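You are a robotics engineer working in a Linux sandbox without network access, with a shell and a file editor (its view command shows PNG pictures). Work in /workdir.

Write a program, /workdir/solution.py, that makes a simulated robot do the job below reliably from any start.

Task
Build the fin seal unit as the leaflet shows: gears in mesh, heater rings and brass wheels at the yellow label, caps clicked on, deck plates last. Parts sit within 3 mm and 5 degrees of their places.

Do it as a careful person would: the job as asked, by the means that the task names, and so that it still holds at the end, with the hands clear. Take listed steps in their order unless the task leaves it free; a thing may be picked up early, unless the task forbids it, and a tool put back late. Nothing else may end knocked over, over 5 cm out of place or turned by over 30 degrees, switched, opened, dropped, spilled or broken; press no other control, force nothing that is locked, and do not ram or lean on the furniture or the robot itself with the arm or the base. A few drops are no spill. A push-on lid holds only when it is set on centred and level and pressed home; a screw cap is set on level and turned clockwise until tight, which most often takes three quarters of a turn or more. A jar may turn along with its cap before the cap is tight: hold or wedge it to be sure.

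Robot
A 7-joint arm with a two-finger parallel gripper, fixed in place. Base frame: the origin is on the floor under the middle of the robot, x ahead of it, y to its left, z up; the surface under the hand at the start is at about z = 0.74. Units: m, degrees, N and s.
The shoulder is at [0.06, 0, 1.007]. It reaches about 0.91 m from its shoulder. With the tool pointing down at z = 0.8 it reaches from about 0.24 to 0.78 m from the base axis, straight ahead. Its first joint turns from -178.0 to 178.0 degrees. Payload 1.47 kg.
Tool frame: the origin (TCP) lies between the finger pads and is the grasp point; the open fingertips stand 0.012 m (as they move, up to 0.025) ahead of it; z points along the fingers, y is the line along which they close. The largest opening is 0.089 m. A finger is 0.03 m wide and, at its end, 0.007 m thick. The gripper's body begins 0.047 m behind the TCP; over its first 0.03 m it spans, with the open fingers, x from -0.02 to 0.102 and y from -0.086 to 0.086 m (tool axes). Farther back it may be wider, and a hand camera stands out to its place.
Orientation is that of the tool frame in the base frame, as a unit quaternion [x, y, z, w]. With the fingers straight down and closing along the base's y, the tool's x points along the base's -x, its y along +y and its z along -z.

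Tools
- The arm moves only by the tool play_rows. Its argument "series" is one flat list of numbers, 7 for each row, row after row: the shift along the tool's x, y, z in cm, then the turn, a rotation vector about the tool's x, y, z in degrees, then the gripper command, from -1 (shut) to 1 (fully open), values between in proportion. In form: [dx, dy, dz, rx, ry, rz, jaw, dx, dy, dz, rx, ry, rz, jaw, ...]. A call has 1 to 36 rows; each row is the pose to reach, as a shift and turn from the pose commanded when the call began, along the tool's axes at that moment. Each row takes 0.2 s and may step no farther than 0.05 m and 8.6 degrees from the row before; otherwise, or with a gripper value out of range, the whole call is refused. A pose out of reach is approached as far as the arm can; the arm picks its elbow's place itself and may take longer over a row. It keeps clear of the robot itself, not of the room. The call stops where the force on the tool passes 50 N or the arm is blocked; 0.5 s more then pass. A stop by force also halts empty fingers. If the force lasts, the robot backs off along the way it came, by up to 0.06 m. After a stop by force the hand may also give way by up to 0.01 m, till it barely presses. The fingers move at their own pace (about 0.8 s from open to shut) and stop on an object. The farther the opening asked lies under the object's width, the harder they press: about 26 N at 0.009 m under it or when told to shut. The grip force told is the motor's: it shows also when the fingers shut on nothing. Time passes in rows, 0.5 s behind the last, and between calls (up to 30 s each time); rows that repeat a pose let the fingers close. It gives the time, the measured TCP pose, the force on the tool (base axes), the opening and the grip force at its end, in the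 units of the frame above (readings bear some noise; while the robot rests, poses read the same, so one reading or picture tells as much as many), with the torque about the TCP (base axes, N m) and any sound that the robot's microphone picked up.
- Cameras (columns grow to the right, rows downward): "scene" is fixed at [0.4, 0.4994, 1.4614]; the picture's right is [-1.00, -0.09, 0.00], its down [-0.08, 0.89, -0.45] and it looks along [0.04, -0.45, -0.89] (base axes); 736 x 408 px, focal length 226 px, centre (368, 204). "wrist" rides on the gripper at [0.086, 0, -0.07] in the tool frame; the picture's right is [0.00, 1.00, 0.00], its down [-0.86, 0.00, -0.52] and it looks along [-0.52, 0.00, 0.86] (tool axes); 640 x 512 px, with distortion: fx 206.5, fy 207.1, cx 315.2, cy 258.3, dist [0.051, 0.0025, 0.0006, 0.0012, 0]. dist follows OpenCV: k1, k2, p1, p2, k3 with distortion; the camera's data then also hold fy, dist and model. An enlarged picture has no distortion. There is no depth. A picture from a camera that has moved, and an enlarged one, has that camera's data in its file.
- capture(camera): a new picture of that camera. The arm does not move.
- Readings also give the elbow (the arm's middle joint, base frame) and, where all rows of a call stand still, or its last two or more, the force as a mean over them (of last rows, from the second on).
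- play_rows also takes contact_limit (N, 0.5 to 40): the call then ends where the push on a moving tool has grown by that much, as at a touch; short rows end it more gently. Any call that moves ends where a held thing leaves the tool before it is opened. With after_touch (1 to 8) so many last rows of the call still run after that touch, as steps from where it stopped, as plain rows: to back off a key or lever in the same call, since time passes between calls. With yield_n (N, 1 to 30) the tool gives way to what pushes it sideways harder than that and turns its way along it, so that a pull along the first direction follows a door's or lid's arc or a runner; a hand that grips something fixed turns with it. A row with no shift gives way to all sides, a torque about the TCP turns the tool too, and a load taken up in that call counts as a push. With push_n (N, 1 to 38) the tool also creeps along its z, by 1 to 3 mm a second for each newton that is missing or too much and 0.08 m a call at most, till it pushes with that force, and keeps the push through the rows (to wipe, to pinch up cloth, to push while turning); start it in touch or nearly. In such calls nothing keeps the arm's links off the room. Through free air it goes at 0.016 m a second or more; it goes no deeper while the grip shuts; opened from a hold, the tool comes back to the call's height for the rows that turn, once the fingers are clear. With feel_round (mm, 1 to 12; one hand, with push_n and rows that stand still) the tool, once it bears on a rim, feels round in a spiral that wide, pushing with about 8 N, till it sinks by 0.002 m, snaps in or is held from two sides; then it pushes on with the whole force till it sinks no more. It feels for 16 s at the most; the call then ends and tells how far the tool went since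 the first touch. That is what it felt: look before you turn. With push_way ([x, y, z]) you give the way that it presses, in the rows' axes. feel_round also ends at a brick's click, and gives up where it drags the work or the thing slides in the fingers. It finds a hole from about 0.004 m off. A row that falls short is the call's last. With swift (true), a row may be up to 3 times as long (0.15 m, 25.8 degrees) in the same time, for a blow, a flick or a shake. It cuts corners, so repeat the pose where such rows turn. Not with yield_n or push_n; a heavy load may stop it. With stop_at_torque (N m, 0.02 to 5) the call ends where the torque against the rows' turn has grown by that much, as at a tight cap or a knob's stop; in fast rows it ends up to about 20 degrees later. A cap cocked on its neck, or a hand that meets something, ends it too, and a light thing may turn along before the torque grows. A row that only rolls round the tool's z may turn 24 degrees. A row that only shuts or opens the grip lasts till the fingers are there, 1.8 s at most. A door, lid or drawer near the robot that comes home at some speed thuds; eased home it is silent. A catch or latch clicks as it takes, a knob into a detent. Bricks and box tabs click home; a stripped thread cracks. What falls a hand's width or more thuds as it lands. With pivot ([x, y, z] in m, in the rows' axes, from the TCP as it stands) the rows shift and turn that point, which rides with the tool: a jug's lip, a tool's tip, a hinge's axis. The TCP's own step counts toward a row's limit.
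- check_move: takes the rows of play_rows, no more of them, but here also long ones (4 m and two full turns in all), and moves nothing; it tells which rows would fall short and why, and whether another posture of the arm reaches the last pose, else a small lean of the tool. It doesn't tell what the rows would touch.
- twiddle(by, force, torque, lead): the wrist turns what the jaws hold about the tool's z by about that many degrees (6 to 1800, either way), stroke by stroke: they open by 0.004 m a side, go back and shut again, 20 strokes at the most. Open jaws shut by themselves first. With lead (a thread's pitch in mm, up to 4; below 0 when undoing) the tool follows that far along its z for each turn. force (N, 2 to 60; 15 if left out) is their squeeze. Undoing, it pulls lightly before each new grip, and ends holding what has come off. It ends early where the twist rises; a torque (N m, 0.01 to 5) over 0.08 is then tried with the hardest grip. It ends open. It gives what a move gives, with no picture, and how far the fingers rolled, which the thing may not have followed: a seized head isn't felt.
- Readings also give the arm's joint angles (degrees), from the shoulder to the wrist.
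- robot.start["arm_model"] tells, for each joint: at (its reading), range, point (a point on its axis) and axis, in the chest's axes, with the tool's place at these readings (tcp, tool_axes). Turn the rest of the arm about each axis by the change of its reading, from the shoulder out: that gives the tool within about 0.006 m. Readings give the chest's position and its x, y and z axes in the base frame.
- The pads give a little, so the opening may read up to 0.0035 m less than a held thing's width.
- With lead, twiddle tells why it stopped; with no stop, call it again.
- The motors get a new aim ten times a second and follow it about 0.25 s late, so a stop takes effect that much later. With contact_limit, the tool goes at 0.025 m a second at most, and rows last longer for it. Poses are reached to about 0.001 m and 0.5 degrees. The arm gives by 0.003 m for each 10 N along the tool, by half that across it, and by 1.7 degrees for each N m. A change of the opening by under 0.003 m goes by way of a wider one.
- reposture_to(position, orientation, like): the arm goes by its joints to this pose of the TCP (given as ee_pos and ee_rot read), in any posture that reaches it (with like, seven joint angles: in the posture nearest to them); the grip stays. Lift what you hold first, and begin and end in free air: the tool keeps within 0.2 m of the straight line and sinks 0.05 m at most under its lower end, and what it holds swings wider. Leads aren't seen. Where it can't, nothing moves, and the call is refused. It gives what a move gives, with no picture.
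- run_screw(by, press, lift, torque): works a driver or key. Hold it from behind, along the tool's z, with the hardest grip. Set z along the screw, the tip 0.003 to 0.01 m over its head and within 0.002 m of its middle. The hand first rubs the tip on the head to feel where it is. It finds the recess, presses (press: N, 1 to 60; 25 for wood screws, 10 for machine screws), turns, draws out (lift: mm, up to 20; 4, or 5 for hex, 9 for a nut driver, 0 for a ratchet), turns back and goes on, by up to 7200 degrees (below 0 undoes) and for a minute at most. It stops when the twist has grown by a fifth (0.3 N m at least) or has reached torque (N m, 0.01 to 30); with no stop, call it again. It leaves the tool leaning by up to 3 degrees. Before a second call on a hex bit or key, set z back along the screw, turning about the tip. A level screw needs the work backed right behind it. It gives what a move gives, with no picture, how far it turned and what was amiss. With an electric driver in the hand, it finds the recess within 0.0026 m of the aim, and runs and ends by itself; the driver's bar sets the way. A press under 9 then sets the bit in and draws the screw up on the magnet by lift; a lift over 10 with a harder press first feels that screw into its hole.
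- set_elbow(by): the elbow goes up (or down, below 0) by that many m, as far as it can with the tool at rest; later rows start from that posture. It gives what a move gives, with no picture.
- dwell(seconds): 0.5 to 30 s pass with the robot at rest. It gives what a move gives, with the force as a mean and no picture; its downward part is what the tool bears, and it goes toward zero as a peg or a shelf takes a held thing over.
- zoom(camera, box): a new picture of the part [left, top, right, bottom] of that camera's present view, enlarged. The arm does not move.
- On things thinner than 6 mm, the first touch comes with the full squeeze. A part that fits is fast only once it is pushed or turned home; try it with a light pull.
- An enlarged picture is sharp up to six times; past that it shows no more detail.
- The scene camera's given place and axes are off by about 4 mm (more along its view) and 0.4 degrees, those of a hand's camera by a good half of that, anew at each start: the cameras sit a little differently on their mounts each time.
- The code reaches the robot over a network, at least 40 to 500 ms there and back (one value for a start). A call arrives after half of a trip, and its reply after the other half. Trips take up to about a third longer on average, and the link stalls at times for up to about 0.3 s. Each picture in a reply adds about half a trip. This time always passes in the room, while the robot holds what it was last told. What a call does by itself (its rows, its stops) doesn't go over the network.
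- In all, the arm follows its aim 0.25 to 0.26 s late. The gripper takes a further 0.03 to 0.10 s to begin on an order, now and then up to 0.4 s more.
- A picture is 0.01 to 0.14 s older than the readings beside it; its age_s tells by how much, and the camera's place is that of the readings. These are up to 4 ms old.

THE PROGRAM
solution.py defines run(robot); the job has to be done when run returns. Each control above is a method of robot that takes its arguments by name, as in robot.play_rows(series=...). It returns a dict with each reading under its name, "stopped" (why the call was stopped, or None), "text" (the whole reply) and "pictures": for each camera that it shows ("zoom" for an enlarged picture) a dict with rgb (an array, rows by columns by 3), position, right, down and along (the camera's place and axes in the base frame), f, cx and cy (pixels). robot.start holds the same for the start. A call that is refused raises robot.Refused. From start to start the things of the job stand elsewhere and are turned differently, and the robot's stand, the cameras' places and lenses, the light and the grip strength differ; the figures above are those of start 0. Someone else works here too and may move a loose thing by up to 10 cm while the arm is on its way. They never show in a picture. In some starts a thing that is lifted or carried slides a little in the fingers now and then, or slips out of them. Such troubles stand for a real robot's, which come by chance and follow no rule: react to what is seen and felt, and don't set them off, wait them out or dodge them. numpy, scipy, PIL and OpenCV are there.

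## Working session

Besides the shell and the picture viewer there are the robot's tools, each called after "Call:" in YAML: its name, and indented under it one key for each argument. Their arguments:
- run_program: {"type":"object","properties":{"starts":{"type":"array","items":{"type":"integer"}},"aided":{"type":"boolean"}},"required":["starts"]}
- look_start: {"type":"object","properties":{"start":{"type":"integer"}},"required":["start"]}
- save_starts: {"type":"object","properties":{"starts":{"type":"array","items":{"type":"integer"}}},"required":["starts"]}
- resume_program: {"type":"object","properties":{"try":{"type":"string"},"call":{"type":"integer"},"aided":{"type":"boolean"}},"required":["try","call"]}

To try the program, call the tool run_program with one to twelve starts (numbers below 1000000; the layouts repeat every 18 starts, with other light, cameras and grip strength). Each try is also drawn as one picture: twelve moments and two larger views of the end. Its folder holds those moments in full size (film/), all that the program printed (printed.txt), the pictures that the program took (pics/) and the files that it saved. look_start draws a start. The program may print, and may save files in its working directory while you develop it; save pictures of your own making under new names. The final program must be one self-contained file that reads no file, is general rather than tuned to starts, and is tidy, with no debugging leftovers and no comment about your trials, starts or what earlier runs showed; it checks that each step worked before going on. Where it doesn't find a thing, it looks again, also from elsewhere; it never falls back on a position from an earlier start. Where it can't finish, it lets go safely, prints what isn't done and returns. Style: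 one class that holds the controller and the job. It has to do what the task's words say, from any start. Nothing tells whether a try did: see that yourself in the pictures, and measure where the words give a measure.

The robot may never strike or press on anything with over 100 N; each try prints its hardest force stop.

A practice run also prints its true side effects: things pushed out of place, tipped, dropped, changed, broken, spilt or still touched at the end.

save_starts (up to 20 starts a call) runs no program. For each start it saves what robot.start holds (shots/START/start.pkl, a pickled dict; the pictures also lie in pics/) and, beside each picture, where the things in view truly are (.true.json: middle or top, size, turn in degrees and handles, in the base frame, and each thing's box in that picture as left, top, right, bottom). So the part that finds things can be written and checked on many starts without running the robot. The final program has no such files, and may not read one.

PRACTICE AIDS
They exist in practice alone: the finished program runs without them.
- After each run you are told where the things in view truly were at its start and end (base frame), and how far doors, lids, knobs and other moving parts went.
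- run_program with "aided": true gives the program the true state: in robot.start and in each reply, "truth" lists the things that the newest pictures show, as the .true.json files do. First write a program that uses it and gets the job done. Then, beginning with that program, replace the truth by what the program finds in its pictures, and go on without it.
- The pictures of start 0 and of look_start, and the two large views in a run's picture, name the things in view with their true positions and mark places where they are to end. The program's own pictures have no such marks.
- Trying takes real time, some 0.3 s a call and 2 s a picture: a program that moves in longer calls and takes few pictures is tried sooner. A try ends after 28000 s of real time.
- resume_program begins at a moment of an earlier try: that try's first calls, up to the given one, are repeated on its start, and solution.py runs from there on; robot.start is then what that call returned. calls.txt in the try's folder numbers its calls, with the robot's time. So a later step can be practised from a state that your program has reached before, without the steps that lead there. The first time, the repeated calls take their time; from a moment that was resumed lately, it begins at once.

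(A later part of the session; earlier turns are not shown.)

```bash
cd /workdir; sed -n 1,480p dev/src.py
```

```text
"""Builds the fin seal unit: gears, idler, rings and spacers, wheels, caps and deck plates."""
import itertools
import sys  #D
from collections import namedtuple

import cv2
import numpy as np
from scipy.spatial import cKDTree
from scipy.spatial.transform import Rotation

MM = 1e-3
UP = np.array([0.0, 0.0, 1.0])

# A frame is a place and an orientation. A part's frame lies in the middle of its underside.
Frame = namedtuple("Frame", "pos rot")

# The part in the hand: its frame in the tool's as it was taken and as it is now, and the width of the grip.
Held = namedtuple("Held", "name frame taken width")

# grip: width between the fingers; floor: height of the part's surface under the fingertips;
# band: radii of the face whose colour tells the kind; rims: radii of the edges on its top.
Kind = namedtuple("Kind", "radius height grip floor band rims teeth root", defaults=(0, 0.0))
KINDS = {
    "steel gear": Kind(0.0271, 0.019, 0.022, 0.0073, (0.008, 0.021), (0.0105, 0.0068), 20, 0.02165),
    "idler": Kind(0.0221, 0.019, 0.022, 0.0073, (0.009, 0.016), (0.0105, 0.0068), 16, 0.01675),
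    "heater ring": Kind(0.0175, 0.014, 0.035, 0.0, (0.008, 0.0165), (0.0172, 0.0066)),
    "spacer": Kind(0.011, 0.014, 0.022, 0.0, (0.0073, 0.0102), (0.01045, 0.0068)),
    "brass wheel": Kind(0.0245, 0.013, 0.049, 0.0, (0.009, 0.023), (0.0238, 0.0068)),
    "green wheel": Kind(0.0245, 0.013, 0.049, 0.0, (0.0195, 0.0235), (0.024, 0.01835, 0.0068)),
    "cap": Kind(0.011, 0.0135, 0.022, 0.0, (0.0, 0.0095), (0.01025,)),
    "deck plate": Kind(0.12, 0.0203, 0.012, 0.0054, (), ()),
}

REVERSIBLE = ("heater ring", "spacer", "brass wheel", "green wheel")
SHINY = ("heater ring", "spacer", "deck plate")
BORE = 0.0068

# The base's x runs along its length, toward the yellow label's end; the labels lie at -y.
BASE_HALF = (0.125, 0.068)
BASE_TOP, STUB_TOP, SHAFT_TOP, POST_TOP, PIN_TOP = 0.017, 0.040, 0.072, 0.080, 0.0866
POST_X, POST_Y = (0.0984, 0.1096), (0.0136, 0.0494)
PIN = (0.104, 0.022)
LABELS, LABEL_Y = ((-0.0801, -0.0099), (0.012, 0.078)), (-0.0658, -0.0544)
HOT = ((0.045, -0.025), (0.045, 0.025))
COLD = ((-0.045, -0.025), (-0.045, 0.025))
STUB = (0.0, 0.025)

# A deck plate's x runs along its length; the rail lies at +y.
PLATE_HALF = (0.118, 0.025)
RAIL_Y, HOLE_Y, HOLE_RADIUS = (0.013, 0.0247), -0.00606, 0.00386

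# The places in the leaflet's order: kind, place on the base, turn in degrees.
Slot = namedtuple("Slot", "name xy z turn")
SLOTS = (
    [Slot("steel gear", xy, BASE_TOP, 9 * (xy[1] > 0)) for xy in HOT + COLD]
    + [Slot("idler", STUB, BASE_TOP, 0)]
    + [Slot("heater ring", xy, 0.036, 0) for xy in HOT]
    + [Slot("spacer", xy, 0.036, 0) for xy in COLD]
    + [Slot("brass wheel", xy, 0.050, 0) for xy in HOT]
    + [Slot("green wheel", xy, 0.050, 0) for xy in COLD]
    + [Slot("cap", xy, 0.063, 0) for xy in HOT + COLD]
    + [Slot("deck plate", (0.0, side * (PIN[1] - HOLE_Y)), POST_TOP, 90 - 90 * side) for side in (1, -1)]
)

FULL_OPENING, FINGER_GAP = 0.0889, 0.009
WRIST_BACK, WRIST_SIDE, ARM_LENGTH = 0.247, 0.076, 0.638
UPPER_ARM, FOREARM, FOREARM_KINK = 0.297, 0.351, 12.7
WRIST_TURN = 165
SIDE_GIVE = 0.2 * MM
HAND_MARGINS = np.array([0, 0, 0, 0.001, 0.003, 0.007, 0.008])
TRAVEL_HEIGHT = 0.14
PUSH = 0.05
MAP_STEP, MAP_SIZE = 0.004, 520
SWEEPS = ((1, 0.57), (-1, 0.6), (1, 0.46), (-1, 0.5))
ATTEMPTS = 10


class FinSealBuilder:
    """The arm's controller, the camera's work and the job itself.

    A step that does not work raises RuntimeError; the job then frees the hand, looks again and tries anew.
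    """

    def __init__(self, robot):
        self.robot = robot
        self.state = start = robot.start
        self.aim = self.measured()
        self.opening = FULL_OPENING
        self.shoulder = np.add(start["chest position"], start["arm_model"]["point"][1])
        self.lens = start["pictures"]["wrist"]
        self.eye = np.array([0.086, 0.0, -0.0706])
        self.eye_axes = np.array([[0, 1, 0], [-0.8557, 0, -0.5175], [-0.5175, 0, 0.8557]])
        self.mount = np.zeros(6)
        # The table's hue in this light follows from that of the gripper's body, at the picture's foot.
        self.tone = np.median(self.hue(self.lens["rgb"][470:505, 200:440]), axis=(0, 1)) + [0.06, 0.16]
        self.table = 0.74
        self.map_corner = self.shoulder[:2] - MAP_STEP * MAP_SIZE / 2
        self.bare = np.zeros((MAP_SIZE, MAP_SIZE), np.uint8)
        self.tabletop = np.zeros((MAP_SIZE, MAP_SIZE), np.float32)
        self.relief = np.zeros((MAP_SIZE, MAP_SIZE), np.float32)
        self.leaflet = np.zeros((0, 3))
        self.surfaces = {}
        self.attitudes = self.downward(0) * Rotation.from_euler(
            "XY", list(itertools.product(range(-30, 31, 5), range(-45, 66, 5))), degrees=True)
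        self.base = None
        self.loose = []
        self.done = []
        self.held = None
        self.clicked = False
        self.focus = self.aim.pos
        self.failures = []
        self.leniency = 0.0
        self.sweeps = itertools.cycle(SWEEPS)
        self.shots = 0  #D
        self.log = open("log.txt", "w")  #D
        self.truth = None  #D

    def note(self, *words):  #D
        with np.printoptions(precision=2, suppress=True, linewidth=200):  #D
            print(f"[{self.state['time_s']:.0f}s p{self.shots}]", *[round(w, 3) if isinstance(w, float) else w for w in words], file=self.log, flush=True)  #D

    def keep(self, tag, picture, **more):  #D
        import pickle  #D
        pickle.dump(dict(picture=picture, mount=self.mount, table=self.table, base=self.base and tuple(self.base), tool=tuple(self.measured()), width=self.state["width"], truth=self.truth, tone=self.tone, loose=[dict(p, frame=tuple(p["frame"])) for p in self.loose], **more), open(f"v{self.shots:03d}_{tag}.pkl", "wb"))  #D

    # ---------------------------------------------------------------- geometry

    @staticmethod
    def wrap(angle, period=360.0):
        return (angle + period / 2) % period - period / 2

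    @staticmethod
    def ramp(x, zero, one):
        return np.clip((x - zero) / (one - zero), 0, 1).astype(np.float32)

    @staticmethod
    def spin(degrees):
        return Rotation.from_euler("z", degrees, degrees=True)

    @staticmethod
    def yaw(rot):
        """Where a frame's x points, read from its y, which stays level."""
        x, y, _ = rot.apply([0, 1, 0])
        return np.degrees(np.arctan2(y, x)) + (90 if rot.apply(UP)[2] < 0 else -90)

    @staticmethod
    def lean(rot):
        """How far a frame's z is from pointing up."""
        return np.degrees(np.arccos(np.clip(rot.apply(UP)[2], -1, 1)))

    @staticmethod
    def place(frame, points):
        return frame.rot.apply(points) + frame.pos

    @staticmethod
    def local(frame, points):
        return frame.rot.inv().apply(np.subtract(points, frame.pos))

    def chain(self, outer, inner):
        return Frame(self.place(outer, inner.pos), outer.rot * inner.rot)

    def invert(self, frame):
        return Frame(self.local(frame, np.zeros(3)), frame.rot.inv())

    @staticmethod
    def turned(frame, pivot, degrees):
        """The frame, turned about the pivot by a rotation vector."""
        turn = Rotation.from_rotvec(degrees, degrees=True)
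        return Frame(pivot + turn.apply(frame.pos - pivot), turn * frame.rot)

    @staticmethod
    def lifted(frame, by):
        return Frame(frame.pos + by * UP, frame.rot)

    def flat(self, xy, yaw=0.0):
        """The frame of a thing that lies on the table."""
        return Frame(np.array([xy[0], xy[1], self.table]), self.spin(yaw))

    def downward(self, heading, tilt=0.0):
        """Fingers down, the camera on the side of heading, the fingers leaning that way by tilt."""
        return self.spin(heading) * Rotation.from_euler("XY", [180, tilt], degrees=True)

    def polar(self, pos):
        x, y = np.subtract(pos[:2], self.shoulder[:2])
        return np.hypot(x, y), np.degrees(np.arctan2(y, x))

    def around(self, radius, bearing, z):
        return np.r_[self.shoulder[:2], z] + self.spin(bearing).apply([radius, 0, 0])

    @staticmethod
    def circle(x, y, z, radius, count=24):
        """Points of an edge, each with the edge's direction."""
        a = np.arange(count) * 2 * np.pi / count
        return np.c_[x + radius * np.cos(a), y + radius * np.sin(a), z + 0 * a, -np.sin(a), np.cos(a), 0 * a]

    @staticmethod
    def rectangle(xs, ys, z, spacing):
        (x0, x1), (y0, y1) = sorted(xs), sorted(ys)
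        corners = np.array([[x0, y0, z], [x1, y0, z], [x1, y1, z], [x0, y1, z]])
        sides = []
        for a, b in zip(corners, np.roll(corners, -1, 0)):
            length = np.linalg.norm(b - a)
            count = max(3, int(length / spacing))
            share = (np.arange(count)[:, None] + 0.7) / (count + 0.4)
            sides.append(np.hstack([a + share * (b - a), np.tile((b - a) / length, (count, 1))]))
        return np.vstack(sides)

    # ---------------------------------------------------------------- the hand's room

    @staticmethod
    def fingertip(opening):
        """How far the fingertips stand ahead of the TCP; they swing on 55 mm links."""
        return np.sqrt(0.055 ** 2 - (opening / 2 - 0.009) ** 2) - 0.03

    def hand_blocks(self, opening):
        """Boxes round the hand's +y half, from the fingertip up: two opposite corners each."""
        tip, half = self.fingertip(opening), opening / 2
        return np.array([
            [-0.015, half, tip - 0.0075, 0.015, half + 0.0075, tip],
            [-0.015, half, tip - 0.040, 0.015, half + 0.0145, tip - 0.0075],
            [-0.016, half, tip - 0.048, 0.016, half + 0.022, tip - 0.040],
            [-0.018, half, tip - 0.057, 0.018, half + 0.031, tip - 0.048],
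            [-0.020, half, -0.077, 0.020, half + 0.042, tip - 0.057],
            [-0.030, -0.045, -0.140, 0.105, 0.045, -0.047],
            [-0.055, -0.055, -0.300, 0.055, 0.055, -0.085]])

    def hand_corners(self, opening):
        """The corners of those boxes: by box, by half of the hand and by corner."""
        corners = np.array([list(itertools.product(*block.reshape(2, 3).T)) for block in self.hand_blocks(opening)])
        return np.stack([corners, corners * [1, -1, 1]], axis=1)

    def hand_gaps(self, tool, opening, points):
        """Each point's distance from each box of the hand."""
        blocks, p = self.hand_blocks(opening), self.local(tool, points)
        p[:, 1] = np.abs(p[:, 1])
        out = np.maximum(blocks[:, :3] - p[:, None], p[:, None] - blocks[:, 3:])
        return np.linalg.norm(np.maximum(out, 0), axis=2) + np.minimum(out.max(2), 0)

    def clearances(self, tool, opening, obstacles):
        """Each box's least distance from the obstacles, less a margin that grows up the hand."""
        near = obstacles[np.linalg.norm(obstacles[:, :2] - tool.pos[:2], axis=1) < 0.25]
        return self.hand_gaps(tool, opening, near).min(0) - HAND_MARGINS if len(near) else 1 - HAND_MARGINS

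    def wrist_room(self, tool, obstacles):
        return np.linalg.norm(obstacles - self.place(tool, -WRIST_BACK * UP), axis=1).min() - 0.1

    def solids(self, name, spacing):
        """A thing as upright prisms: each one's outline and its lower and upper height."""
        def disc(x, y, radius):
            return self.circle(x, y, 0, radius, max(8, int(2 * np.pi * radius / spacing)))

        def block(xs, ys):
            return self.rectangle(xs, ys, 0, spacing)

        if name == "base":
            solids = [(block(*[(-h, h) for h in BASE_HALF]), 0, BASE_TOP), (disc(*STUB, 6 * MM), BASE_TOP, STUB_TOP)]
            solids += [(block(xs, LABEL_Y), BASE_TOP, BASE_TOP) for xs in LABELS]
            for x, y in HOT + COLD:
                solids += [(disc(x, y, 6 * MM), BASE_TOP, SHAFT_TOP),
                           (block(np.copysign(POST_X, x), np.copysign(POST_Y, y)), BASE_TOP, POST_TOP),
                           (disc(*np.copysign(PIN, (x, y)), 3 * MM), POST_TOP, PIN_TOP)]
            return solids
        kind = KINDS[name]
        if name == "deck plate":
            length, width = [(-h, h) for h in PLATE_HALF]
            return [(block(length, width), 0, kind.floor), (block(length, RAIL_Y), kind.floor, kind.height)]
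        hub = [(disc(0, 0, kind.grip / 2), kind.floor, kind.height)] if kind.floor else []
        return [(disc(0, 0, kind.radius), 0, kind.floor or kind.height)] + hub

    def surface(self, name, spacing=4 * MM):
        """Points all over a thing, each with the surface's normal."""
        if (name, spacing) not in self.surfaces:
            points = []
            for outline, low, high in self.solids(name, spacing):
                wall = np.c_[outline[:, :3], np.cross(outline[:, 3:], UP)]
                levels = np.linspace(low, high, 2 + int((high - low) / spacing))
                points += [wall + np.r_[z * UP, 0, 0, 0] for z in levels]
                face = self.grid(np.ptp(wall[:, :2], axis=0).max() / 2, spacing) + wall[:, :3].mean(0)
                face = face[(face @ wall[:, 3:].T < (wall[:, :3] * wall[:, 3:]).sum(1)).all(1)]
                sides = ((high, UP),) if low or name == "base" else ((high, UP), (low, -UP))
                points += [np.c_[face + z * UP, np.tile(normal, (len(face), 1))] for z, normal in sides]
            self.surfaces[name, spacing] = np.vstack(points)
        return self.surfaces[name, spacing]

    def shell(self, name, frame, spacing=4 * MM):
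        return self.place(frame, self.surface(name, spacing)[:, :3])

    def things(self, without=None):
        """The name and frame of the base, of each fitted part and of each loose one."""
        return ([("base", self.base)]
                + [(slot.name, self.seat(slot)) for slot in self.done
                   if not isinstance(without, Slot) or slot.xy != without.xy]
                + [(part["name"], part["frame"]) for part in self.loose if part is not without])

    def obstacles(self, without=None, spacing=4 * MM):
        """Points on the leaflet, the unit and the loose parts."""
        return np.vstack([self.leaflet] + [self.shell(*thing, spacing) for thing in self.things(without)])

    def spare_reach(self, tool):
        """How much farther the arm could stretch at this pose."""
        axis = tool.rot.apply(UP)
        flange = tool.pos - WRIST_BACK * axis - self.shoulder
        side = flange - axis * (flange @ axis)
        return ARM_LENGTH - np.linalg.norm(flange - WRIST_SIDE * side / np.linalg.norm(side))

    def is_easy(self, tool):
        """Whether the arm takes this pose, and one above it, with the wrist well short of straight."""
        if min(self.spare_reach(tool), self.spare_reach(self.lifted(tool, 0.06))) < 0:
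            return False
        wrist, span = self.place(tool, -WRIST_BACK * UP), ARM_LENGTH - self.spare_reach(tool)
        radius, bearing = self.polar(wrist)
        pitch = np.arctan2(self.shoulder[2] - wrist[2], radius - WRIST_SIDE) + np.arccos(
            min((span ** 2 + FOREARM ** 2 - UPPER_ARM ** 2) / (2 * span * FOREARM), 1))
        forearm = Rotation.from_euler("ZY", [bearing, np.degrees(pitch) + FOREARM_KINK], degrees=True)
        _, aside, up = forearm.inv().apply(tool.rot.apply(UP))
        return 0.4 * abs(aside) - up > 0.33 and abs(self.wrist_turn(tool)) < WRIST_TURN

    def in_reach(self, tool):
        """The pose, drawn toward the robot as far as needed."""
        radius, bearing = self.polar(tool.pos)
        while radius > 0.3 and (self.spare_reach(tool) < 0
                                or self.clearances(tool, self.opening, self.leaflet).min() < 0):
            radius -= 2 * MM
            tool = Frame(self.around(radius, bearing, tool.pos[2]), tool.rot)
        return tool

    def raised(self, tool):
        """The pose above the given one at which the hand and what it holds pass over everything."""
        hang = -tool.rot.apply(self.shell(*self.held[:2]))[:, 2].min() if self.held else 0
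        return self.in_reach(Frame(np.r_[tool.pos[:2], self.table + TRAVEL_HEIGHT + max(hang - 0.036, 0)], tool.rot))

    def leaned(self, tool, pivot):
        """The pose, leaning outward about the pivot by the few degrees that bring it within reach."""
        axis = self.spin(self.polar(tool.pos)[1]).apply([0, -1, 0])
        for _ in range(10):
            if self.spare_reach(self.lifted(tool, 0.04)) < -4 * MM:
                tool = self.turned(tool, pivot, 0.5 * axis)
        return tool

    def wrist_turn(self, tool):
        return self.wrap(self.yaw(tool.rot) - self.polar(tool.pos)[1])

    # ---------------------------------------------------------------- motion

    def measured(self):
        return Frame(np.array(self.state["ee_pos"], float), Rotation.from_quat(self.state["ee_rot"]))

    def play(self, waypoints, step=0.03, **options):
        """Goes straight from pose to pose; tells whether the last one was reached."""
        poses = []
        for a, b in zip([self.aim] + waypoints, waypoints):
            shift, turn = b.pos - a.pos, (b.rot * a.rot.inv()).as_rotvec(degrees=True)
            count = 1 + int(max(np.linalg.norm(shift) / step, np.linalg.norm(turn) / 8))
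            poses += [Frame(a.pos + s * shift, Rotation.from_rotvec(s * turn, degrees=True) * a.rot)
                      for s in np.arange(1, count + 1) / count]
        for first in range(0, len(poses), 20):
            batch, series = poses[first:first + 20], []
            for pose in batch:
                turn = (self.aim.rot.inv() * pose.rot).as_rotvec(degrees=True)
                series += [*100 * self.local(self.aim, pose.pos), *turn, 2 * self.opening / FULL_OPENING - 1]
            self.state = self.robot.play_rows(series=[float(x) for x in series], **options)
            now, way = self.measured(), batch[-1].pos - self.aim.pos
            if not self.state["stopped"]:
                self.aim = batch[-1]
            elif "contact_limit" in options and way.any():
                self.aim = Frame(self.aim.pos + way * ((now.pos - self.aim.pos) @ way) / (way @ way), self.aim.rot)
            else:
                self.aim = now
            if self.state["stopped"] or self.state.get("heard"):  #D
                self.note("   stopped:", str(self.state["stopped"])[:150], "heard", self.state.get("heard"), "F", self.state["wrist_force"], now.pos * 1000, self.state["joint angles"])  #D
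            self.clicked |= "snap" in str(self.state.get("heard"))
            self.check_grip()
            if self.state["stopped"]:
                return False
        return True

    def check_grip(self):
        """Notices a part that has slipped out of the fingers."""
        if self.held and self.state["width"] < self.held.width - 5 * MM:
            name, self.held, self.focus = self.held.name, None, self.measured().pos
            self.note(self.state["text"])  #D
            raise RuntimeError(f"the {name} slipped out of the fingers")

    def rise(self, by, **options):
        return self.play([self.lifted(self.aim, by)], **options)

    def rise_clear(self):
        """Goes straight up to the height from which the hand passes over everything."""
        lack = self.raised(self.aim).pos[2] - self.aim.pos[2]
        if lack > 5 * MM and not self.play([self.lifted(self.aim, max(lack - 0.04, lack / 2)), self.raised(self.aim)]):
            raise RuntimeError("the way up was cut short")

    def settle(self, goal, within=0.6 * MM, lever=0.06):
        """Brings the measured pose, and not only the commanded one, to the goal."""
        for _ in range(4):
            now = self.measured()
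            shift, turn = goal.pos - now.pos, goal.rot * now.rot.inv()
            if max(np.linalg.norm(shift * [1, 1, 0.5]), lever * turn.magnitude()) < within:
                break
            if not self.play([Frame(self.aim.pos + shift, turn * self.aim.rot)], contact_limit=8):
                raise RuntimeError("the hand met something")

    def set_fingers(self, opening):
        self.opening = opening
        self.play([self.aim])

    def posture(self, goal):
        """Goes by the joints, to the posture with the elbow up; tells whether there was a way."""
        like = [self.polar(goal.pos)[1], 0, 0, 100, 0, 80, -self.wrist_turn(goal)]
        try:
            self.state = self.robot.reposture_to(position=goal.pos.tolist(), orientation=goal.rot.as_quat().tolist(),
                                                 like=[float(a) for a in like])
        except self.robot.Refused:
            self.note("   posture refused", goal.pos * 1000, self.state["joint angles"])  #D
            return False
        self.aim = self.measured() if self.state["stopped"] else goal
        self.note("   posture", self.state["stopped"], self.state["joint angles"])  #D
        self.check_grip()
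        return not self.state["stopped"]

    def mend_posture(self):
        """Brings an elbow that has wandered to one side back up, high over the table."""
        bearing, turn = self.polar(self.aim.pos)[1], self.wrist_turn(self.aim)
        self.note("   mend", self.state["joint angles"])  #D
        for height, share in ((0.28, 1), (0.34, 0.5), (0.4, 0)):
            high = Frame(self.around(0.5, bearing, self.table + height), self.downward(bearing + share * turn))
            self.play([high], 0.048)
            if self.aim.pos[2] > self.table + 0.2 and self.posture(high):
                return

    def arc(self, start, goal):
        """Poses from start to goal round the robot, within the wrist's range and steeply leaning only at the ends."""
        a, b = (np.r_[self.polar(f.pos), f.pos[2], self.wrist_turn(f),
                      np.degrees(np.arcsin(f.rot.apply([1, 0, 0])[2]))] for f in (start, goal))
        change = b - a
        length = np.linalg.norm([change[0], np.radians(change[1]) * max(a[0], b[0]), change[2]])
        count = 1 + int(max(length / 0.04, np.hypot(change[1] + change[3], change[4]) / 7.5))
        way = [a + change * i / count for i in range(1, count)]
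        for pose in way:
            pose[4] = min(pose[4], max(0, *(end[4] - 3 * abs(pose[3] - end[3]) / 4 for end in (a, b))))
        return [self.in_reach(Frame(self.around(r, bearing, z), self.downward(bearing + turn, tilt)))
                for r, bearing, z, turn, tilt in way] + [goal]

    def travel(self, goal):
        """Goes over everything on the table, and in front of the leaflet, to a pose as high."""
        self.rise_clear()
        if abs(self.state["joint angles"][2]) > (75 if self.held else 40):
            self.mend_posture()
        path = self.arc(self.aim, goal)
        if min(self.clearances(pose, self.opening, self.leaflet).min() for pose in path) < 0.01:
            near, far = (Frame(self.around(min(self.polar(f.pos)[0], 0.54), self.polar(f.pos)[1], f.pos[2]), f.rot)
                         for f in (self.aim, goal))
            path = self.arc(self.aim, near) + self.arc(near, far) + self.arc(far, goal)
        arrived, now = self.play(path, 0.048), self.measured()
        if not arrived or np.linalg.norm(now.pos - goal.pos) > 0.015:
            self.mend_posture()
            raise RuntimeError("the way was cut short")
        drift = Rotation.from_rotvec(0.3 * (now.rot * goal.rot.inv()).as_rotvec())
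        self.aim = Frame(goal.pos + 0.3 * (now.pos - goal.pos), drift * goal.rot)

    # ---------------------------------------------------------------- pictures

    def look(self, points, lowest_row=400):
        """An enlarged picture from the hand's camera that takes in the points."""
        seen = (self.local(self.measured(), points) - self.eye) @ self.eye_axes.T
        xy = seen[:, :2] / np.maximum(seen[:, 2:], 0.3 * np.linalg.norm(seen, axis=1, keepdims=True))
        square = (xy ** 2).sum(1, keepdims=True)
        uv = (self.lens["f"] * xy * (1 + self.lens["dist"][0] * square) + [self.lens["cx"], self.lens["cy"]])
        uv = np.clip(uv, [90, 10], [540, lowest_row])
        middle, half = (uv.min(0) + uv.max(0)) / 2, max(44, *np.ptp(uv, axis=0) * [0.4, 0.5])
        bottom = min(max(middle[1] + half, 2 * half), lowest_row)
        box = [middle[0] - 1.25 * half, max(bottom - 2 * half, 0), middle[0] + 1.25 * half, bottom]
        reply = self.robot.zoom(camera="wrist", box=[int(np.clip(x, 0, 640)) for x in box])
        picture = reply["pictures"]["zoom"]
        self.truth = reply.get("truth")  #D
        self.shots += 1  #D
        self.keep(sys._getframe(1).f_code.co_name, picture, held=self.held and (self.held[0], tuple(self.held[1])), done=[SLOTS.index(slot) for slot in self.done])  #D
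        return self.prepare(picture)

    def prepare(self, picture):
```

```bash
cd /workdir; sed -n 480,940p dev/src.py
```

```text
    def prepare(self, picture):
        u, _, vt = np.linalg.svd(np.array([picture["right"], picture["down"], picture["along"]], float))
        rgb = np.asarray(picture["rgb"], np.float32)
        log = cv2.GaussianBlur(np.log(rgb + 30), (0, 0), 0.9)
        gx, gy = (cv2.Sobel(log, cv2.CV_32F, dx, 1 - dx) / 8 for dx in (1, 0))
        plates = [self.seat(slot) for slot in self.done if slot.name == "deck plate"]
        if self.held and self.held.name == "deck plate":
            plates.append(self.chain(self.measured(), self.held.frame))
        return {"rgb": cv2.GaussianBlur(rgb, (0, 0), 0.7), "axes": u @ vt, "f": picture["f"],
                "position": np.array(picture["position"], float),
                "centre": np.array([picture["cx"], picture["cy"]]) - 0.5,
                "slopes": np.dstack([(gx * gx).mean(2), (gx * gy).mean(2), (gy * gy).mean(2)]),
                "tool": self.measured(), "opening": self.state["width"], "held": self.held, "plates": plates}

    def camera(self, view, mount=None):
        """The view's 3 x 4 projection, with the camera's true seat on its mount."""
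        mount = self.mount if mount is None else mount
        lens = np.array([[view["f"], 0, view["centre"][0]], [0, view["f"], view["centre"][1]], [0, 0, 1]])
        place = np.c_[view["axes"], -view["axes"] @ view["position"] - mount[3:]]
        return lens @ cv2.Rodrigues(mount[:3])[0] @ place

    def project(self, view, points, mount=None):
        matrix = self.camera(view, mount)
        seen = points @ matrix[:, :3].T + matrix[:, 3]
        return seen[..., :2] / np.maximum(seen[..., 2:], 1e-3)

    @staticmethod
    def sample(image, uv):
        flat = np.clip(uv, -99, 9999).astype(np.float32).reshape(-1, uv.shape[-2], 2)
        return cv2.remap(image, flat, None, cv2.INTER_LINEAR).reshape(uv.shape[:-1] + image.shape[2:])

    def past_hand(self, view):
        """A mask of the picture that leaves out the fingers and what they hold."""
        shapes = [self.place(view["tool"], box) for box in self.hand_corners(view["opening"])[:5].reshape(-1, 8, 3)]
        if view["held"]:
            shapes.append(self.span(view["held"].name, self.chain(view["tool"], view["held"].frame), 3 * MM))
        mask = np.ones(view["rgb"].shape[:2], np.float32)
        for shape in shapes:
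            cv2.fillConvexPoly(mask, cv2.convexHull(self.project(view, shape).astype(np.int32)), 0)
        return mask

    @staticmethod
    def plane(corner, step, z):
        """From a cell of a level map to its place in the room."""
        return np.array([[step, 0, corner[0]], [0, step, corner[1]], [0, 0, z], [0, 0, 1]])

    def top_view(self, view, corner, size, step, z):
        """The picture redrawn on the level plane at z, as maps of how much each cell looks like each thing."""
        matrix = self.camera(view) @ self.plane(corner, step, z)
        flags = cv2.INTER_LINEAR | cv2.WARP_INVERSE_MAP
        rgb = cv2.warpPerspective(view["rgb"], matrix, (size, size), flags=flags)
        seen = cv2.warpPerspective(self.past_hand(view), matrix, (size, size), flags=flags)
        ahead = np.add.outer(matrix[2, 1] * np.arange(size), matrix[2, 0] * np.arange(size)) + matrix[2, 2]
        return self.colours(rgb, (seen > 0.99) & (ahead > 0), step)

    @staticmethod
    def hue(rgb):
        """How red and how yellow each pixel is, whatever its brightness."""
        return -np.diff(np.log(np.asarray(rgb, np.float32) + 8), axis=2)

    def colours(self, rgb, seen, step):
        """Sorts colours by how they differ from the table's, which takes out the light's cast."""
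        hue, tone = self.hue(rgb), self.tone
        for spread in (0.09, 0.04):
            off = np.abs(hue - tone)
            plain = seen & (off[..., 0] < spread) & (off[..., 1] < spread) & (rgb[..., 1] > 35)
            if plain.sum() > 0.05 * seen.sum():
                tone = np.median(hue[plain][::7], axis=0)
        red, yellow = hue[..., 0] - tone[0], hue[..., 1] - tone[1]
        usual = np.median(rgb[..., 1][plain][::7]) if plain.any() else 120.0
        plain, window = plain.astype(np.float32), (int(0.07 / step) | 1,) * 2
        light = (rgb[..., 1] * (cv2.blur(plain, window) + 0.02)
                 / (cv2.blur(plain * rgb[..., 1], window) + 0.02 * usual))
        ramp = self.ramp
        dull = ramp(abs(red + 0.04), 0.2, 0.14) * ramp(yellow, -0.45, -0.35) * ramp(yellow, 0.2, 0.1)
        glare, black = ramp(light, 1.3, 1.5), ramp(rgb.max(2) / usual, 0.3, 0.22)
        grey = np.maximum(ramp(yellow, -0.04, -0.09), glare) * dull
        tan = ramp(abs(red), 0.08, 0.05) * ramp(abs(yellow), 0.09, 0.055)
        gold = ramp(yellow, 0.25, 0.5) * ramp(red, -0.25, -0.15)
        maps = {"seen": 1.0, "light": np.log(light + 0.05), "table": tan * (1 - glare),
                "base": ramp(red, 0.1, 0.25) * (1 - gold) * (1 - black), "label": gold,
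                "steel gear": np.maximum(grey * ramp(light, 1.0, 0.8), black),
                "idler": tan * ramp(light, 0.95, 1.15),
                "heater ring": grey * ramp(light, 0.8, 1.1),
                "spacer": grey,
                "brass wheel": np.maximum(gold, 0.9 * glare),
                "green wheel": ramp(red, -0.12, -0.3) * ramp(yellow, -0.25, -0.1),
                "cap": ramp(yellow, -0.4, -0.6),
                "deck plate": grey * ramp(light, 0.55, 0.8)}
        return {name: (m * seen).astype(np.float32) for name, m in maps.items()}

    # ---------------------------------------------------------------- finding things

    def round_parts(self, view, centre, half):
        """The round parts that lie on the table within half of the centre."""
        step, corner = 1.25 * MM, np.asarray(centre[:2]) - half
        maps = self.top_view(view, corner, int(2 * half / step), step, self.table + 0.012)
        foot, above = view["position"][:2], view["position"][2] - self.table
        reach = np.hypot(*np.mgrid[-28:29, -28:29]) * step
        found = []
        for name, kind in KINDS.items():
            if not kind.band:
                continue
            face = (reach >= kind.band[0]) & (reach <= kind.band[1])
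            rim = (reach >= kind.radius + MM) & (reach <= kind.radius + 6 * MM)
            match = cv2.filter2D(maps[name], -1, (face / face.sum() - rim / rim.sum()).astype(np.float32))
            peaks = (match == cv2.dilate(match, np.ones((9, 9), np.uint8))) & (match > 0.25)
            for cell in np.argwhere(peaks)[:, ::-1]:
                xy = corner + cell * step
                wall = (foot - xy) * (kind.floor or kind.height) / above
                score = self.likeness(maps, name, cell, step, wall)
                on_post = self.covers("base", self.base, xy + (foot - xy) * (POST_TOP - 0.012) / above)
                if score > (0.7 if on_post else 0.4):
                    xy = xy - (foot - xy) * (0.012 - 0.8 * (kind.floor or kind.height)) / above
                    found.append({"name": name, "frame": self.flat(xy), "score": score})
        return found

    def likeness(self, maps, name, cell, step, wall):
        """How much the spot looks like that part, standing free; wall is where its side shows."""
        kind = KINDS[name]
        angles = np.arange(96) * 2 * np.pi / 96
        spokes = np.c_[np.cos(angles), np.sin(angles)]

        def ring(layer, inner, outer, shift=0.0):
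            radii = np.linspace(inner, outer, 4)[:, None, None]
            return self.sample(maps[layer], cell + (radii * spokes + shift) / step).mean(0)

        beyond = kind.radius + 3.5 * MM, kind.radius + 7 * MM, np.outer(spokes @ wall > 0, wall)
        free = (ring("seen", *beyond) - ring("deck plate" if name == "idler" else name, *beyond)).mean()
        shape = 0.0 if name == "idler" else free ** 3
        if kind.teeth:
            wave = np.exp(1j * kind.teeth * angles)
            teeth = max(abs((ring(layer, kind.root + MM, kind.radius - MM, np.array(shift)) * wave).mean())
                        for shift in itertools.product((-1.5 * MM, 0, 1.5 * MM), repeat=2)
                        for layer in (name, "light"))
            shape = max(shape, free * self.ramp(teeth, 0.04, 0.1))
        score = float(shape * ring(name, *kind.band).mean() * self.ramp(ring("table", *beyond).mean(), 0.15, 0.6))
        return max(score, 0) ** 0.5 if name == "idler" else score

    def oblongs(self, layer, corner, half_size):
        """The places where a map shows a filled rectangle of that size, best first."""
        x, y = np.meshgrid(*[np.arange(-40, 41) * MAP_STEP] * 2)
        best, turns = np.zeros_like(layer), np.zeros_like(layer)
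        for turn in np.arange(0, 180, 2.5):
            c, s = np.cos(np.radians(turn)), np.sin(np.radians(turn))
            out = np.maximum(abs(c * x + s * y) - half_size[0], abs(c * y - s * x) - half_size[1])
            inside = self.ramp(out, MAP_STEP / 2, -MAP_STEP / 2)
            rim = self.ramp(out, 3.5 * MAP_STEP, 2.5 * MAP_STEP) - inside
            match = cv2.filter2D(layer, -1, inside / inside.sum() - rim / rim.sum())
            turns[match > best] = turn
            best = np.maximum(best, match)
        peaks = (best == cv2.dilate(best, np.ones((15, 15), np.uint8))) & (best > 0.4)
        return sorted(({"frame": self.flat(corner + MAP_STEP * np.array([col, row]), turns[row, col]),
                        "score": float(best[row, col])} for row, col in np.argwhere(peaks)),
                      key=lambda thing: -thing["score"])

    def plates(self, views, metal, corner):
        """The deck plates that lie on the table, each measured in the picture that shows it best."""
        name, found = "deck plate", []
        for thing in self.oblongs(metal, corner, PLATE_HALF):
            outline = self.place(thing["frame"], self.rectangle(*[(-h, h) for h in PLATE_HALF], 0, 0.03)[:, :3])
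            fits = [self.measure(view, name, thing["frame"]) for view in views if thing["score"] > 0.55
                    and self.sample(self.past_hand(view), self.project(view, outline)).mean() > 0.85]
            frame, share = max(fits, key=lambda fit: fit[1], default=(None, 0))
            if share > 0.6:
                found.append({"name": name, "frame": frame, "score": thing["score"]})
        return found

    def find_base(self, red, gold):
        """The red plate, turned so that the yellow label lies where it should."""
        for thing in self.oblongs(red, self.map_corner, BASE_HALF):
            spots = np.array([[x, y, 0] for x in np.linspace(*LABELS[1], 8) for y in np.linspace(-0.07, -0.05, 5)])
            frames = [Frame(thing["frame"].pos, self.spin(turn) * thing["frame"].rot) for turn in (0, 180)]
            label = [self.on_map(gold, self.place(frame, spots)).mean() for frame in frames]
            self.note("base", thing["score"], thing["frame"].pos * 1000, np.array(label))  #D
            if max(label) > 0.05 + 2 * min(label):
                return frames[int(np.argmax(label))]
        return None

    def find_leaflet(self, paper):
        """Points on the leaflet's face, which leans back from the edge that it stands on."""
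        for operation in (cv2.MORPH_CLOSE, cv2.MORPH_OPEN):
            paper = cv2.morphologyEx(paper.astype(np.uint8), operation, np.ones((5, 5), np.uint8))
        sides = []
        for contour in cv2.findContours(paper, cv2.RETR_EXTERNAL, cv2.CHAIN_APPROX_NONE)[0]:
            if cv2.contourArea(contour) * MAP_STEP ** 2 > 0.015:
                hull = self.map_corner + MAP_STEP * cv2.approxPolyDP(cv2.convexHull(contour), 3, True)[:, 0]
                sides += [(a, b) for a, b in zip(hull, np.roll(hull, -1, 0)) if self.polar((a + b) / 2)[0] > 0.5]
        if sides:
            a, b = max(sides, key=lambda side: self.wrap(self.polar(side[0])[1] - self.polar(side[1])[1]))
            back = self.spin(90).apply(np.r_[b - a, 0]) / np.linalg.norm(b - a)
            self.note("leaflet", a * 1000, b * 1000, back)  #D
            self.leaflet = np.array([np.r_[a + s * (b - a), self.table] + h * (UP + 0.55 * back)
                                     for s in np.linspace(0, 1, 30) for h in np.linspace(0, 0.27, 19)])

    def covers(self, name, frame, xy):
        """Whether the point lies on the base or the part."""
        x, y, _ = np.abs(self.spin(-self.yaw(frame.rot)).apply(np.r_[xy[:2] - frame.pos[:2], 0]))
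        half = {"base": BASE_HALF, "deck plate": PLATE_HALF}.get(name)
        if half:
            return x < half[0] + 5 * MM and y < half[1] + 5 * MM
        return np.hypot(x, y) < KINDS[name].radius + 7 * MM

    def remember(self, found):
        """Adds sightings to the list of loose parts; of two at one place, the larger and clearer stays."""
        kept = []
        for part in sorted(found + self.loose,
                           key=lambda p: (not p.get("stray"), -p["score"] - 10 * KINDS[p["name"]].radius)):
            xy = part["frame"].pos
            on_table = self.polar(xy)[0] < 0.95 and self.on_map(self.tabletop, xy[None])[0] > 0.5
            taken = [("base", self.base)] + [(p["name"], p["frame"]) for p in kept if not p.get("stray")]
            if part.get("stray") or on_table and not any(self.covers(*thing, xy) for thing in taken) and all(
                    np.linalg.norm(self.middle(part) - self.middle(other)) > 0.01 for other in kept):
                kept.append(part)
        self.loose = kept

    def forget(self, part):
        self.loose = [other for other in self.loose if other is not part]

    def on_map(self, layer, points):
        return self.sample(layer, (points[..., :2] - self.map_corner) / MAP_STEP)

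    def survey(self, with_base=False):
        """Sweeps the hand's camera over the table, each time along another way, and maps it."""
        views, (side, radius) = [], next(self.sweeps)

        def view_at(bearing):
            goal = Frame(self.around(radius, bearing, self.table + 0.34), self.downward(bearing + 90 * side))
            if not self.posture(goal):
                return False
            corners = [self.place(goal, [x, y, 0.34]) for x in (-0.3, 0.26) for y in (-0.45, 0.45)]
            views.append(self.look(np.array(corners), 230 if self.held else 285))
            beyond = [self.around(r, bearing + way * a, 0) for r in np.arange(0.35, 0.88, 0.03) for a in (8, 12, 16)]
            return self.on_map(self.table_maps(views[-1])["table"], np.array(beyond)).mean() > 0.12

        self.rise_clear()
        first = self.polar(self.aim.pos)[1]
        if self.aim.pos[2] < self.table + 0.2:
            self.travel(Frame(self.around(radius, first, self.table + 0.3), self.downward(first + 90 * side)))
        for way, bearing in ((1, first), (-1, first - 22)):
            while view_at(bearing) and abs(bearing) < 135:
                bearing += 22 * way
        if len(views) < 2:
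            self.mend_posture()
            raise RuntimeError("the sweep was cut short")
        self.digest(views, with_base)
        return views

    def table_maps(self, view):
        return self.top_view(view, self.map_corner, MAP_SIZE, MAP_STEP, self.table + 0.008)

    def map_cells(self, z):
        return np.dstack([*np.meshgrid(*[np.arange(MAP_SIZE)] * 2), np.ones((MAP_SIZE, MAP_SIZE))]) @ self.plane(
            self.map_corner, MAP_STEP, z)[:3].T

    def digest(self, views, with_base=False):
        """Joins the views of a sweep into one map and finds the things on it."""
        cells, maps = self.map_cells(self.table)[..., :2], [self.table_maps(view) for view in views]
        nearest = np.argmin([np.linalg.norm(cells - view["position"][:2], axis=2) + 9 * (1 - layers["seen"])
                             for view, layers in zip(views, maps)], axis=0)
        ever = {name: np.max([layers[name] for layers in maps], axis=0) for name in maps[0]}
        bare = (np.choose(nearest, [layers["table"] for layers in maps]) > 0.5).astype(np.uint8)
        wide = cv2.findNonZero(cv2.morphologyEx(bare, cv2.MORPH_OPEN, np.ones((9, 9), np.uint8)))
        if wide is None:
            raise RuntimeError("the table is not in view")
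        self.bare, self.tabletop = bare, cv2.fillConvexPoly(0 * self.tabletop, cv2.convexHull(wide), 1)
        if with_base:
            red = np.maximum(ever["base"], ever["label"]) * (1 - ever["table"])
            self.base = self.find_base(red, ever["label"]) or self.base
        if self.base is None:
            return
        plates = self.plates(views, np.choose(nearest, [layers["deck plate"] for layers in maps]), self.map_corner)
        paper = (ever["heater ring"] + ever["base"] > 0.5) & (ever["table"] < 0.5)
        for frame, half in [(self.base, BASE_HALF)] + [(plate["frame"], PLATE_HALF) for plate in plates]:
            inside = np.abs(self.local(frame, np.c_[cells.reshape(-1, 2), np.zeros(MAP_SIZE ** 2)])[:, :2])
            paper &= (inside > np.add(half, 0.012)).any(1).reshape(paper.shape)
        if not len(self.leaflet):
            self.find_leaflet(paper)
        self.remember(plates + [part for view in views for part in self.round_parts(view, view["position"], 0.42)])
        self.note("map", [(p["name"][:5], round(p["score"], 2), *np.round(p["frame"].pos[:2] * 1000).astype(int).tolist()) for p in self.loose])  #D

    # ---------------------------------------------------------------- measuring by edges

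    def edges(self, name, eye):
        """The edges of a thing that a camera at eye (in the thing's frame) can see."""
        if name == "base":
            edges = [self.rectangle((-0.12484, 0.12484), (-0.06773, 0.06773), 0.0151, 8 * MM)]
            edges += [self.rectangle(xs, LABEL_Y, 0.0178, 5 * MM) for xs in LABELS]
            for sx, sy in itertools.product((-1, 1), repeat=2):
                edges += [self.rectangle(np.multiply(sx, POST_X), np.multiply(sy, POST_Y), POST_TOP, 3 * MM),
                          self.circle(sx * HOT[1][0], sy * HOT[1][1], SHAFT_TOP, 4.06 * MM, 12)]
            return np.vstack(edges)
        kind = KINDS[name]
        if name == "deck plate":
            length = (-PLATE_HALF[0], PLATE_HALF[0])
            sheet = self.rectangle(length, (-PLATE_HALF[1], 0.0123), kind.floor, 3 * MM)
            return np.vstack([sheet[sheet[:, 1] < 0.012], self.rectangle(length, RAIL_Y, kind.height, 3 * MM)]
                             + [self.circle(x, HOLE_Y, kind.floor, HOLE_RADIUS) for x in (-PIN[0], PIN[0])])
        edges = [self.circle(0, 0, kind.height, r, int(24 + 2000 * r)) for r in kind.rims]
        if kind.teeth:
            edges.append(self.teeth_edges(kind, eye))
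        else:
            foot = self.circle(0, 0, 0.5 * MM, kind.radius, int(24 + 1000 * kind.radius))
            edges.append(foot[np.einsum("ij,ij->i", foot[:, :2], eye[:2] - foot[:, :2]) > 0.02 * kind.radius])
        return np.vstack(edges)

    def teeth_edges(self, kind, eye):
        """The upper and lower edges of a gear's teeth, where they stand against the background."""
        depths, widths = np.array([4.1, 2.1, 0.8, 0]) * MM, np.array([1.55, 1.5, 1.0, 0.6]) * MM
        tooth = [[kind.radius - d, side * w, 0, side, -slope, 0]
                 for d, w, slope in zip(depths, widths, (0, 0.2, 0.45)) for side in (-1, 1)]
        tooth = np.array(tooth + [[kind.radius, 0, 0, 0, -1, 0]], float)
        gap = self.spin(180 / kind.teeth)
        tooth = np.vstack([tooth, np.r_[gap.apply([kind.root, 0, 0]), gap.apply([0, -1, 0])]])
        ring = np.vstack([np.hstack([turn.apply(tooth[:, :3]), turn.apply(tooth[:, 3:])])
                          for turn in (self.spin(360 * i / kind.teeth) for i in range(kind.teeth))])
        edges = np.vstack([ring, ring + [0, 0, kind.floor, 0, 0, 0]])
        outside = edges[:, :3] + 0.3 * MM * np.cross(UP, edges[:, 3:])
        heights = np.r_[np.linspace(0, kind.floor, 8), np.linspace(kind.floor, kind.height, 5)][:, None, None]
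        rays = outside + (eye - outside) * (heights - outside[:, 2:]) / (eye[2] - outside[:, 2:])
        radius = np.hypot(rays[..., 0], rays[..., 1])
        aside = radius * np.abs(self.wrap(np.arctan2(rays[..., 1], rays[..., 0]), 2 * np.pi / kind.teeth))
        solid = (radius < kind.root) | (aside < np.interp(radius, kind.radius - depths, widths, right=-1))
        solid[8:] = radius[8:] < kind.grip / 2
        return edges[~solid.any(0)]

    def visible(self, view, name, frame):
        """The edges of a thing that lie in the picture and are not behind the fingers."""
        edges = self.edges(name, self.local(frame, view["position"]))
        points = self.place(frame, edges[:, :3])
        uv = self.project(view, points)
        shown = ((uv > 6) & (uv < np.subtract(view["rgb"].shape[1::-1], 6))).all(1)
        eye = self.local(view["tool"], view["position"])
        way = self.local(view["tool"], points) - eye
        for x in (0.015, 0.0, -0.015):
            share = np.clip((x - eye[0]) / np.minimum(way[:, :1], -1e-6), 0.5, 1)
            crossing = self.place(view["tool"], eye + share * way)
            shown &= self.hand_gaps(view["tool"], view["opening"], crossing)[:, :3].min(1) > 0.8 * MM
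        for plate in view["plates"] if name == "base" else []:
            eye, far = self.local(plate, view["position"]), self.local(plate, points)
            for z in (0, KINDS["deck plate"].height):
                crossing = eye + (far - eye) * (z - eye[2]) / (far[:, 2:] - eye[2])
                shown &= (np.abs(crossing[:, :2]) > np.add(PLATE_HALF, MM)).any(1)
        return edges[shown]

    def normals(self, view, frame, edges):
        """Where the edges lie in the picture, and the directions across them."""
        points = self.place(frame, edges[:, :3])
        uv = self.project(view, points)
        along = self.project(view, points + 1e-4 * frame.rot.apply(edges[:, 3:])) - uv
        return uv, along[:, ::-1] * [-1, 1] / np.linalg.norm(along, axis=1, keepdims=True)

    def strength(self, slopes, uv, normals):
        """How sharply the picture changes across each direction."""
        weights = np.stack([normals[:, 0] ** 2, 2 * normals[:, 0] * normals[:, 1], normals[:, 1] ** 2], 1)
        return np.sqrt(np.maximum((self.sample(slopes, uv) * weights).sum(-1), 0))

    @staticmethod
    def scale(view, frame):
        """Pixels to a metre, at the thing."""
        return view["f"] / ((frame.pos - view["position"]) @ view["axes"][2])

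    def best_match(self, view, name, frames, shifts):
        """Of the frames, each moved by each shift, the one whose edges fit the picture best."""
        blur = max(0.7, 0.35 * MM * self.scale(view, frames[0]))
        slopes = cv2.GaussianBlur(view["slopes"], (0, 0), blur)
        best = (-1, None)
        for frame in frames:
            edges = self.visible(view, name, frame)
            if len(edges) < 12:
                continue
            _, normals = self.normals(view, frame, edges)
            uv = self.project(view, self.place(frame, edges[:, :3]) + shifts[:, None])
            across = self.strength(slopes, uv, normals)
            along = self.strength(slopes, uv, normals[:, ::-1] * [-1, 1])
            scores = ((across - along) / (across + along + 0.02)).mean(1)
            if scores.max() > best[0]:
                best = scores.max(), Frame(frame.pos + shifts[scores.argmax()], frame.rot)
        if best[1] is None:
            raise RuntimeError(f"the {name} is out of view")
        return best[1]

    def fit(self, views, name, frame, freedom, ranges, axes=None, calibrate=False):
        """Fits a thing's edges to the pictures; gives its frame and the share of edges that agree.

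        freedom holds how far it may shift (m) along and turn (degrees) about the axes (its own, if none);
        ranges holds how far from each edge the picture is searched, round by round.
        """
        spread = np.r_[freedom[:3], np.radians(freedom[3:]), [0.006] * 3 * calibrate, [0.004] * 3 * calibrate]
        shown = [self.visible(view, name, frame) for view in views]
        if sum(map(len, shown)) < 12:
            return frame, 0.0
        mount, x, axes = self.mount, np.zeros(len(spread)), frame.rot if axes is None else axes

        def unpack(x):
            x = x * spread
            moved = Frame(frame.pos + axes.apply(x[:3]), Rotation.from_rotvec(axes.apply(x[3:6])) * frame.rot)
            return moved, mount + x[6:] if calibrate else mount

        def misses(x, matches):
            moved, seat = unpack(x)
            return np.concatenate([((self.project(view, self.place(moved, edges[:, :3]), seat) - uv) * n).sum(1)
                                   for view, edges, (uv, n, _) in zip(views, shown, matches)])

        for reach in ranges:
            moved, self.mount = unpack(x)
            matches = [self.nearest_edges(view, moved, edges, reach) for view, edges in zip(views, shown)]
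            clear = np.concatenate([match[2] for match in matches])
            noise = np.concatenate([np.full(len(edges), 0.3 + 0.12 * reach * self.scale(view, moved))
                                    for view, edges in zip(views, shown)])
            for _ in range(4):
                miss = misses(x, matches)
                slope = np.array([misses(x + 1e-3 * e, matches) - miss for e in np.eye(len(x))]).T / 1e-3
                weight = clear / (noise ** 2 + miss ** 2) / 4
                x -= np.linalg.solve(slope.T * weight @ slope + np.eye(len(x)), slope.T * weight @ miss + x)
        moved, self.mount = unpack(x)
        matches = [self.nearest_edges(view, moved, edges, max(0.7 * MM, ranges[-1]))
                   for view, edges in zip(views, shown)]
        agree = np.abs(misses(x, matches)) < np.maximum(2 * noise, 0.6 * MM * self.scale(views[0], moved))
        return moved, float((agree & np.concatenate([match[2] for match in matches])).mean())

    def nearest_edges(self, view, frame, edges, reach):
        """For each point of a model's edges, the picture's edge beside it and whether there is one."""
        uv, normals = self.normals(view, frame, edges)
        span = max(2.0, reach * self.scale(view, frame))
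        steps = np.arange(-span - 0.5, span + 0.75, 0.5)
        across = self.strength(view["slopes"], uv + steps[:, None, None] * normals, normals)
        peaks = (across[1:-1] >= across[2:]) & (across[1:-1] > across[:-2])
        rating = np.sqrt(across[1:-1]) * peaks * np.exp(-(steps[1:-1, None] / span) ** 2)
        at, each = rating.argmax(0) + 1, np.arange(len(uv))
        before, peak, after = (across[at + i, each] for i in (-1, 0, 1))
        offset = steps[at] + np.clip(0.25 * (before - after) / np.minimum(before - 2 * peak + after, -1e-9), -0.5, 0.5)
        found = uv + offset[:, None] * normals
        along = self.strength(view["slopes"], found, normals[:, ::-1] * [-1, 1])
        return found, normals, (rating.max(0) > 0) & (peak > 0.012) & (peak > 1.5 * along)

    @staticmethod
    def grid(reach, step):
        span = np.arange(-reach, reach + step / 2, step)
        return np.array([[x, y, 0] for x in span for y in span])

    def measure(self, view, name, frame):
        """The exact frame of a level part that lies within a few millimetres of the given one."""
        kind = KINDS[name]
        if name == "deck plate":
            turns = np.add.outer([0, 180], np.arange(-2.5, 2.6, 0.5)).ravel()
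            shifts = self.grid(8 * MM, 0.8 * MM)
        else:
            turns = np.arange(9) * 40 / kind.teeth if kind.teeth else [0]
            shifts = self.grid(5 * MM, 0.5 * MM)
        frame = self.best_match(view, name, [Frame(frame.pos, self.spin(t) * frame.rot) for t in turns], shifts)
        turn = 3.0 if len(turns) > 1 else 0.0
        return self.fit([view], name, frame, (2 * MM, 2 * MM, 0, 0, 0, turn), (1.0 * MM, 0.7 * MM, 0.5 * MM))

    def span(self, name, frame, margin):
        """Points round a thing, for a picture that takes it in."""
        points = self.surface(name)
        return self.place(frame, points[:, :3] + margin * points[:, 3:] * [1, 1, 0])

    def overlook(self, point, heading, tilt, distance, above=0.34):
        """The pose from which the hand's camera sees the point that far above the picture's middle."""
```

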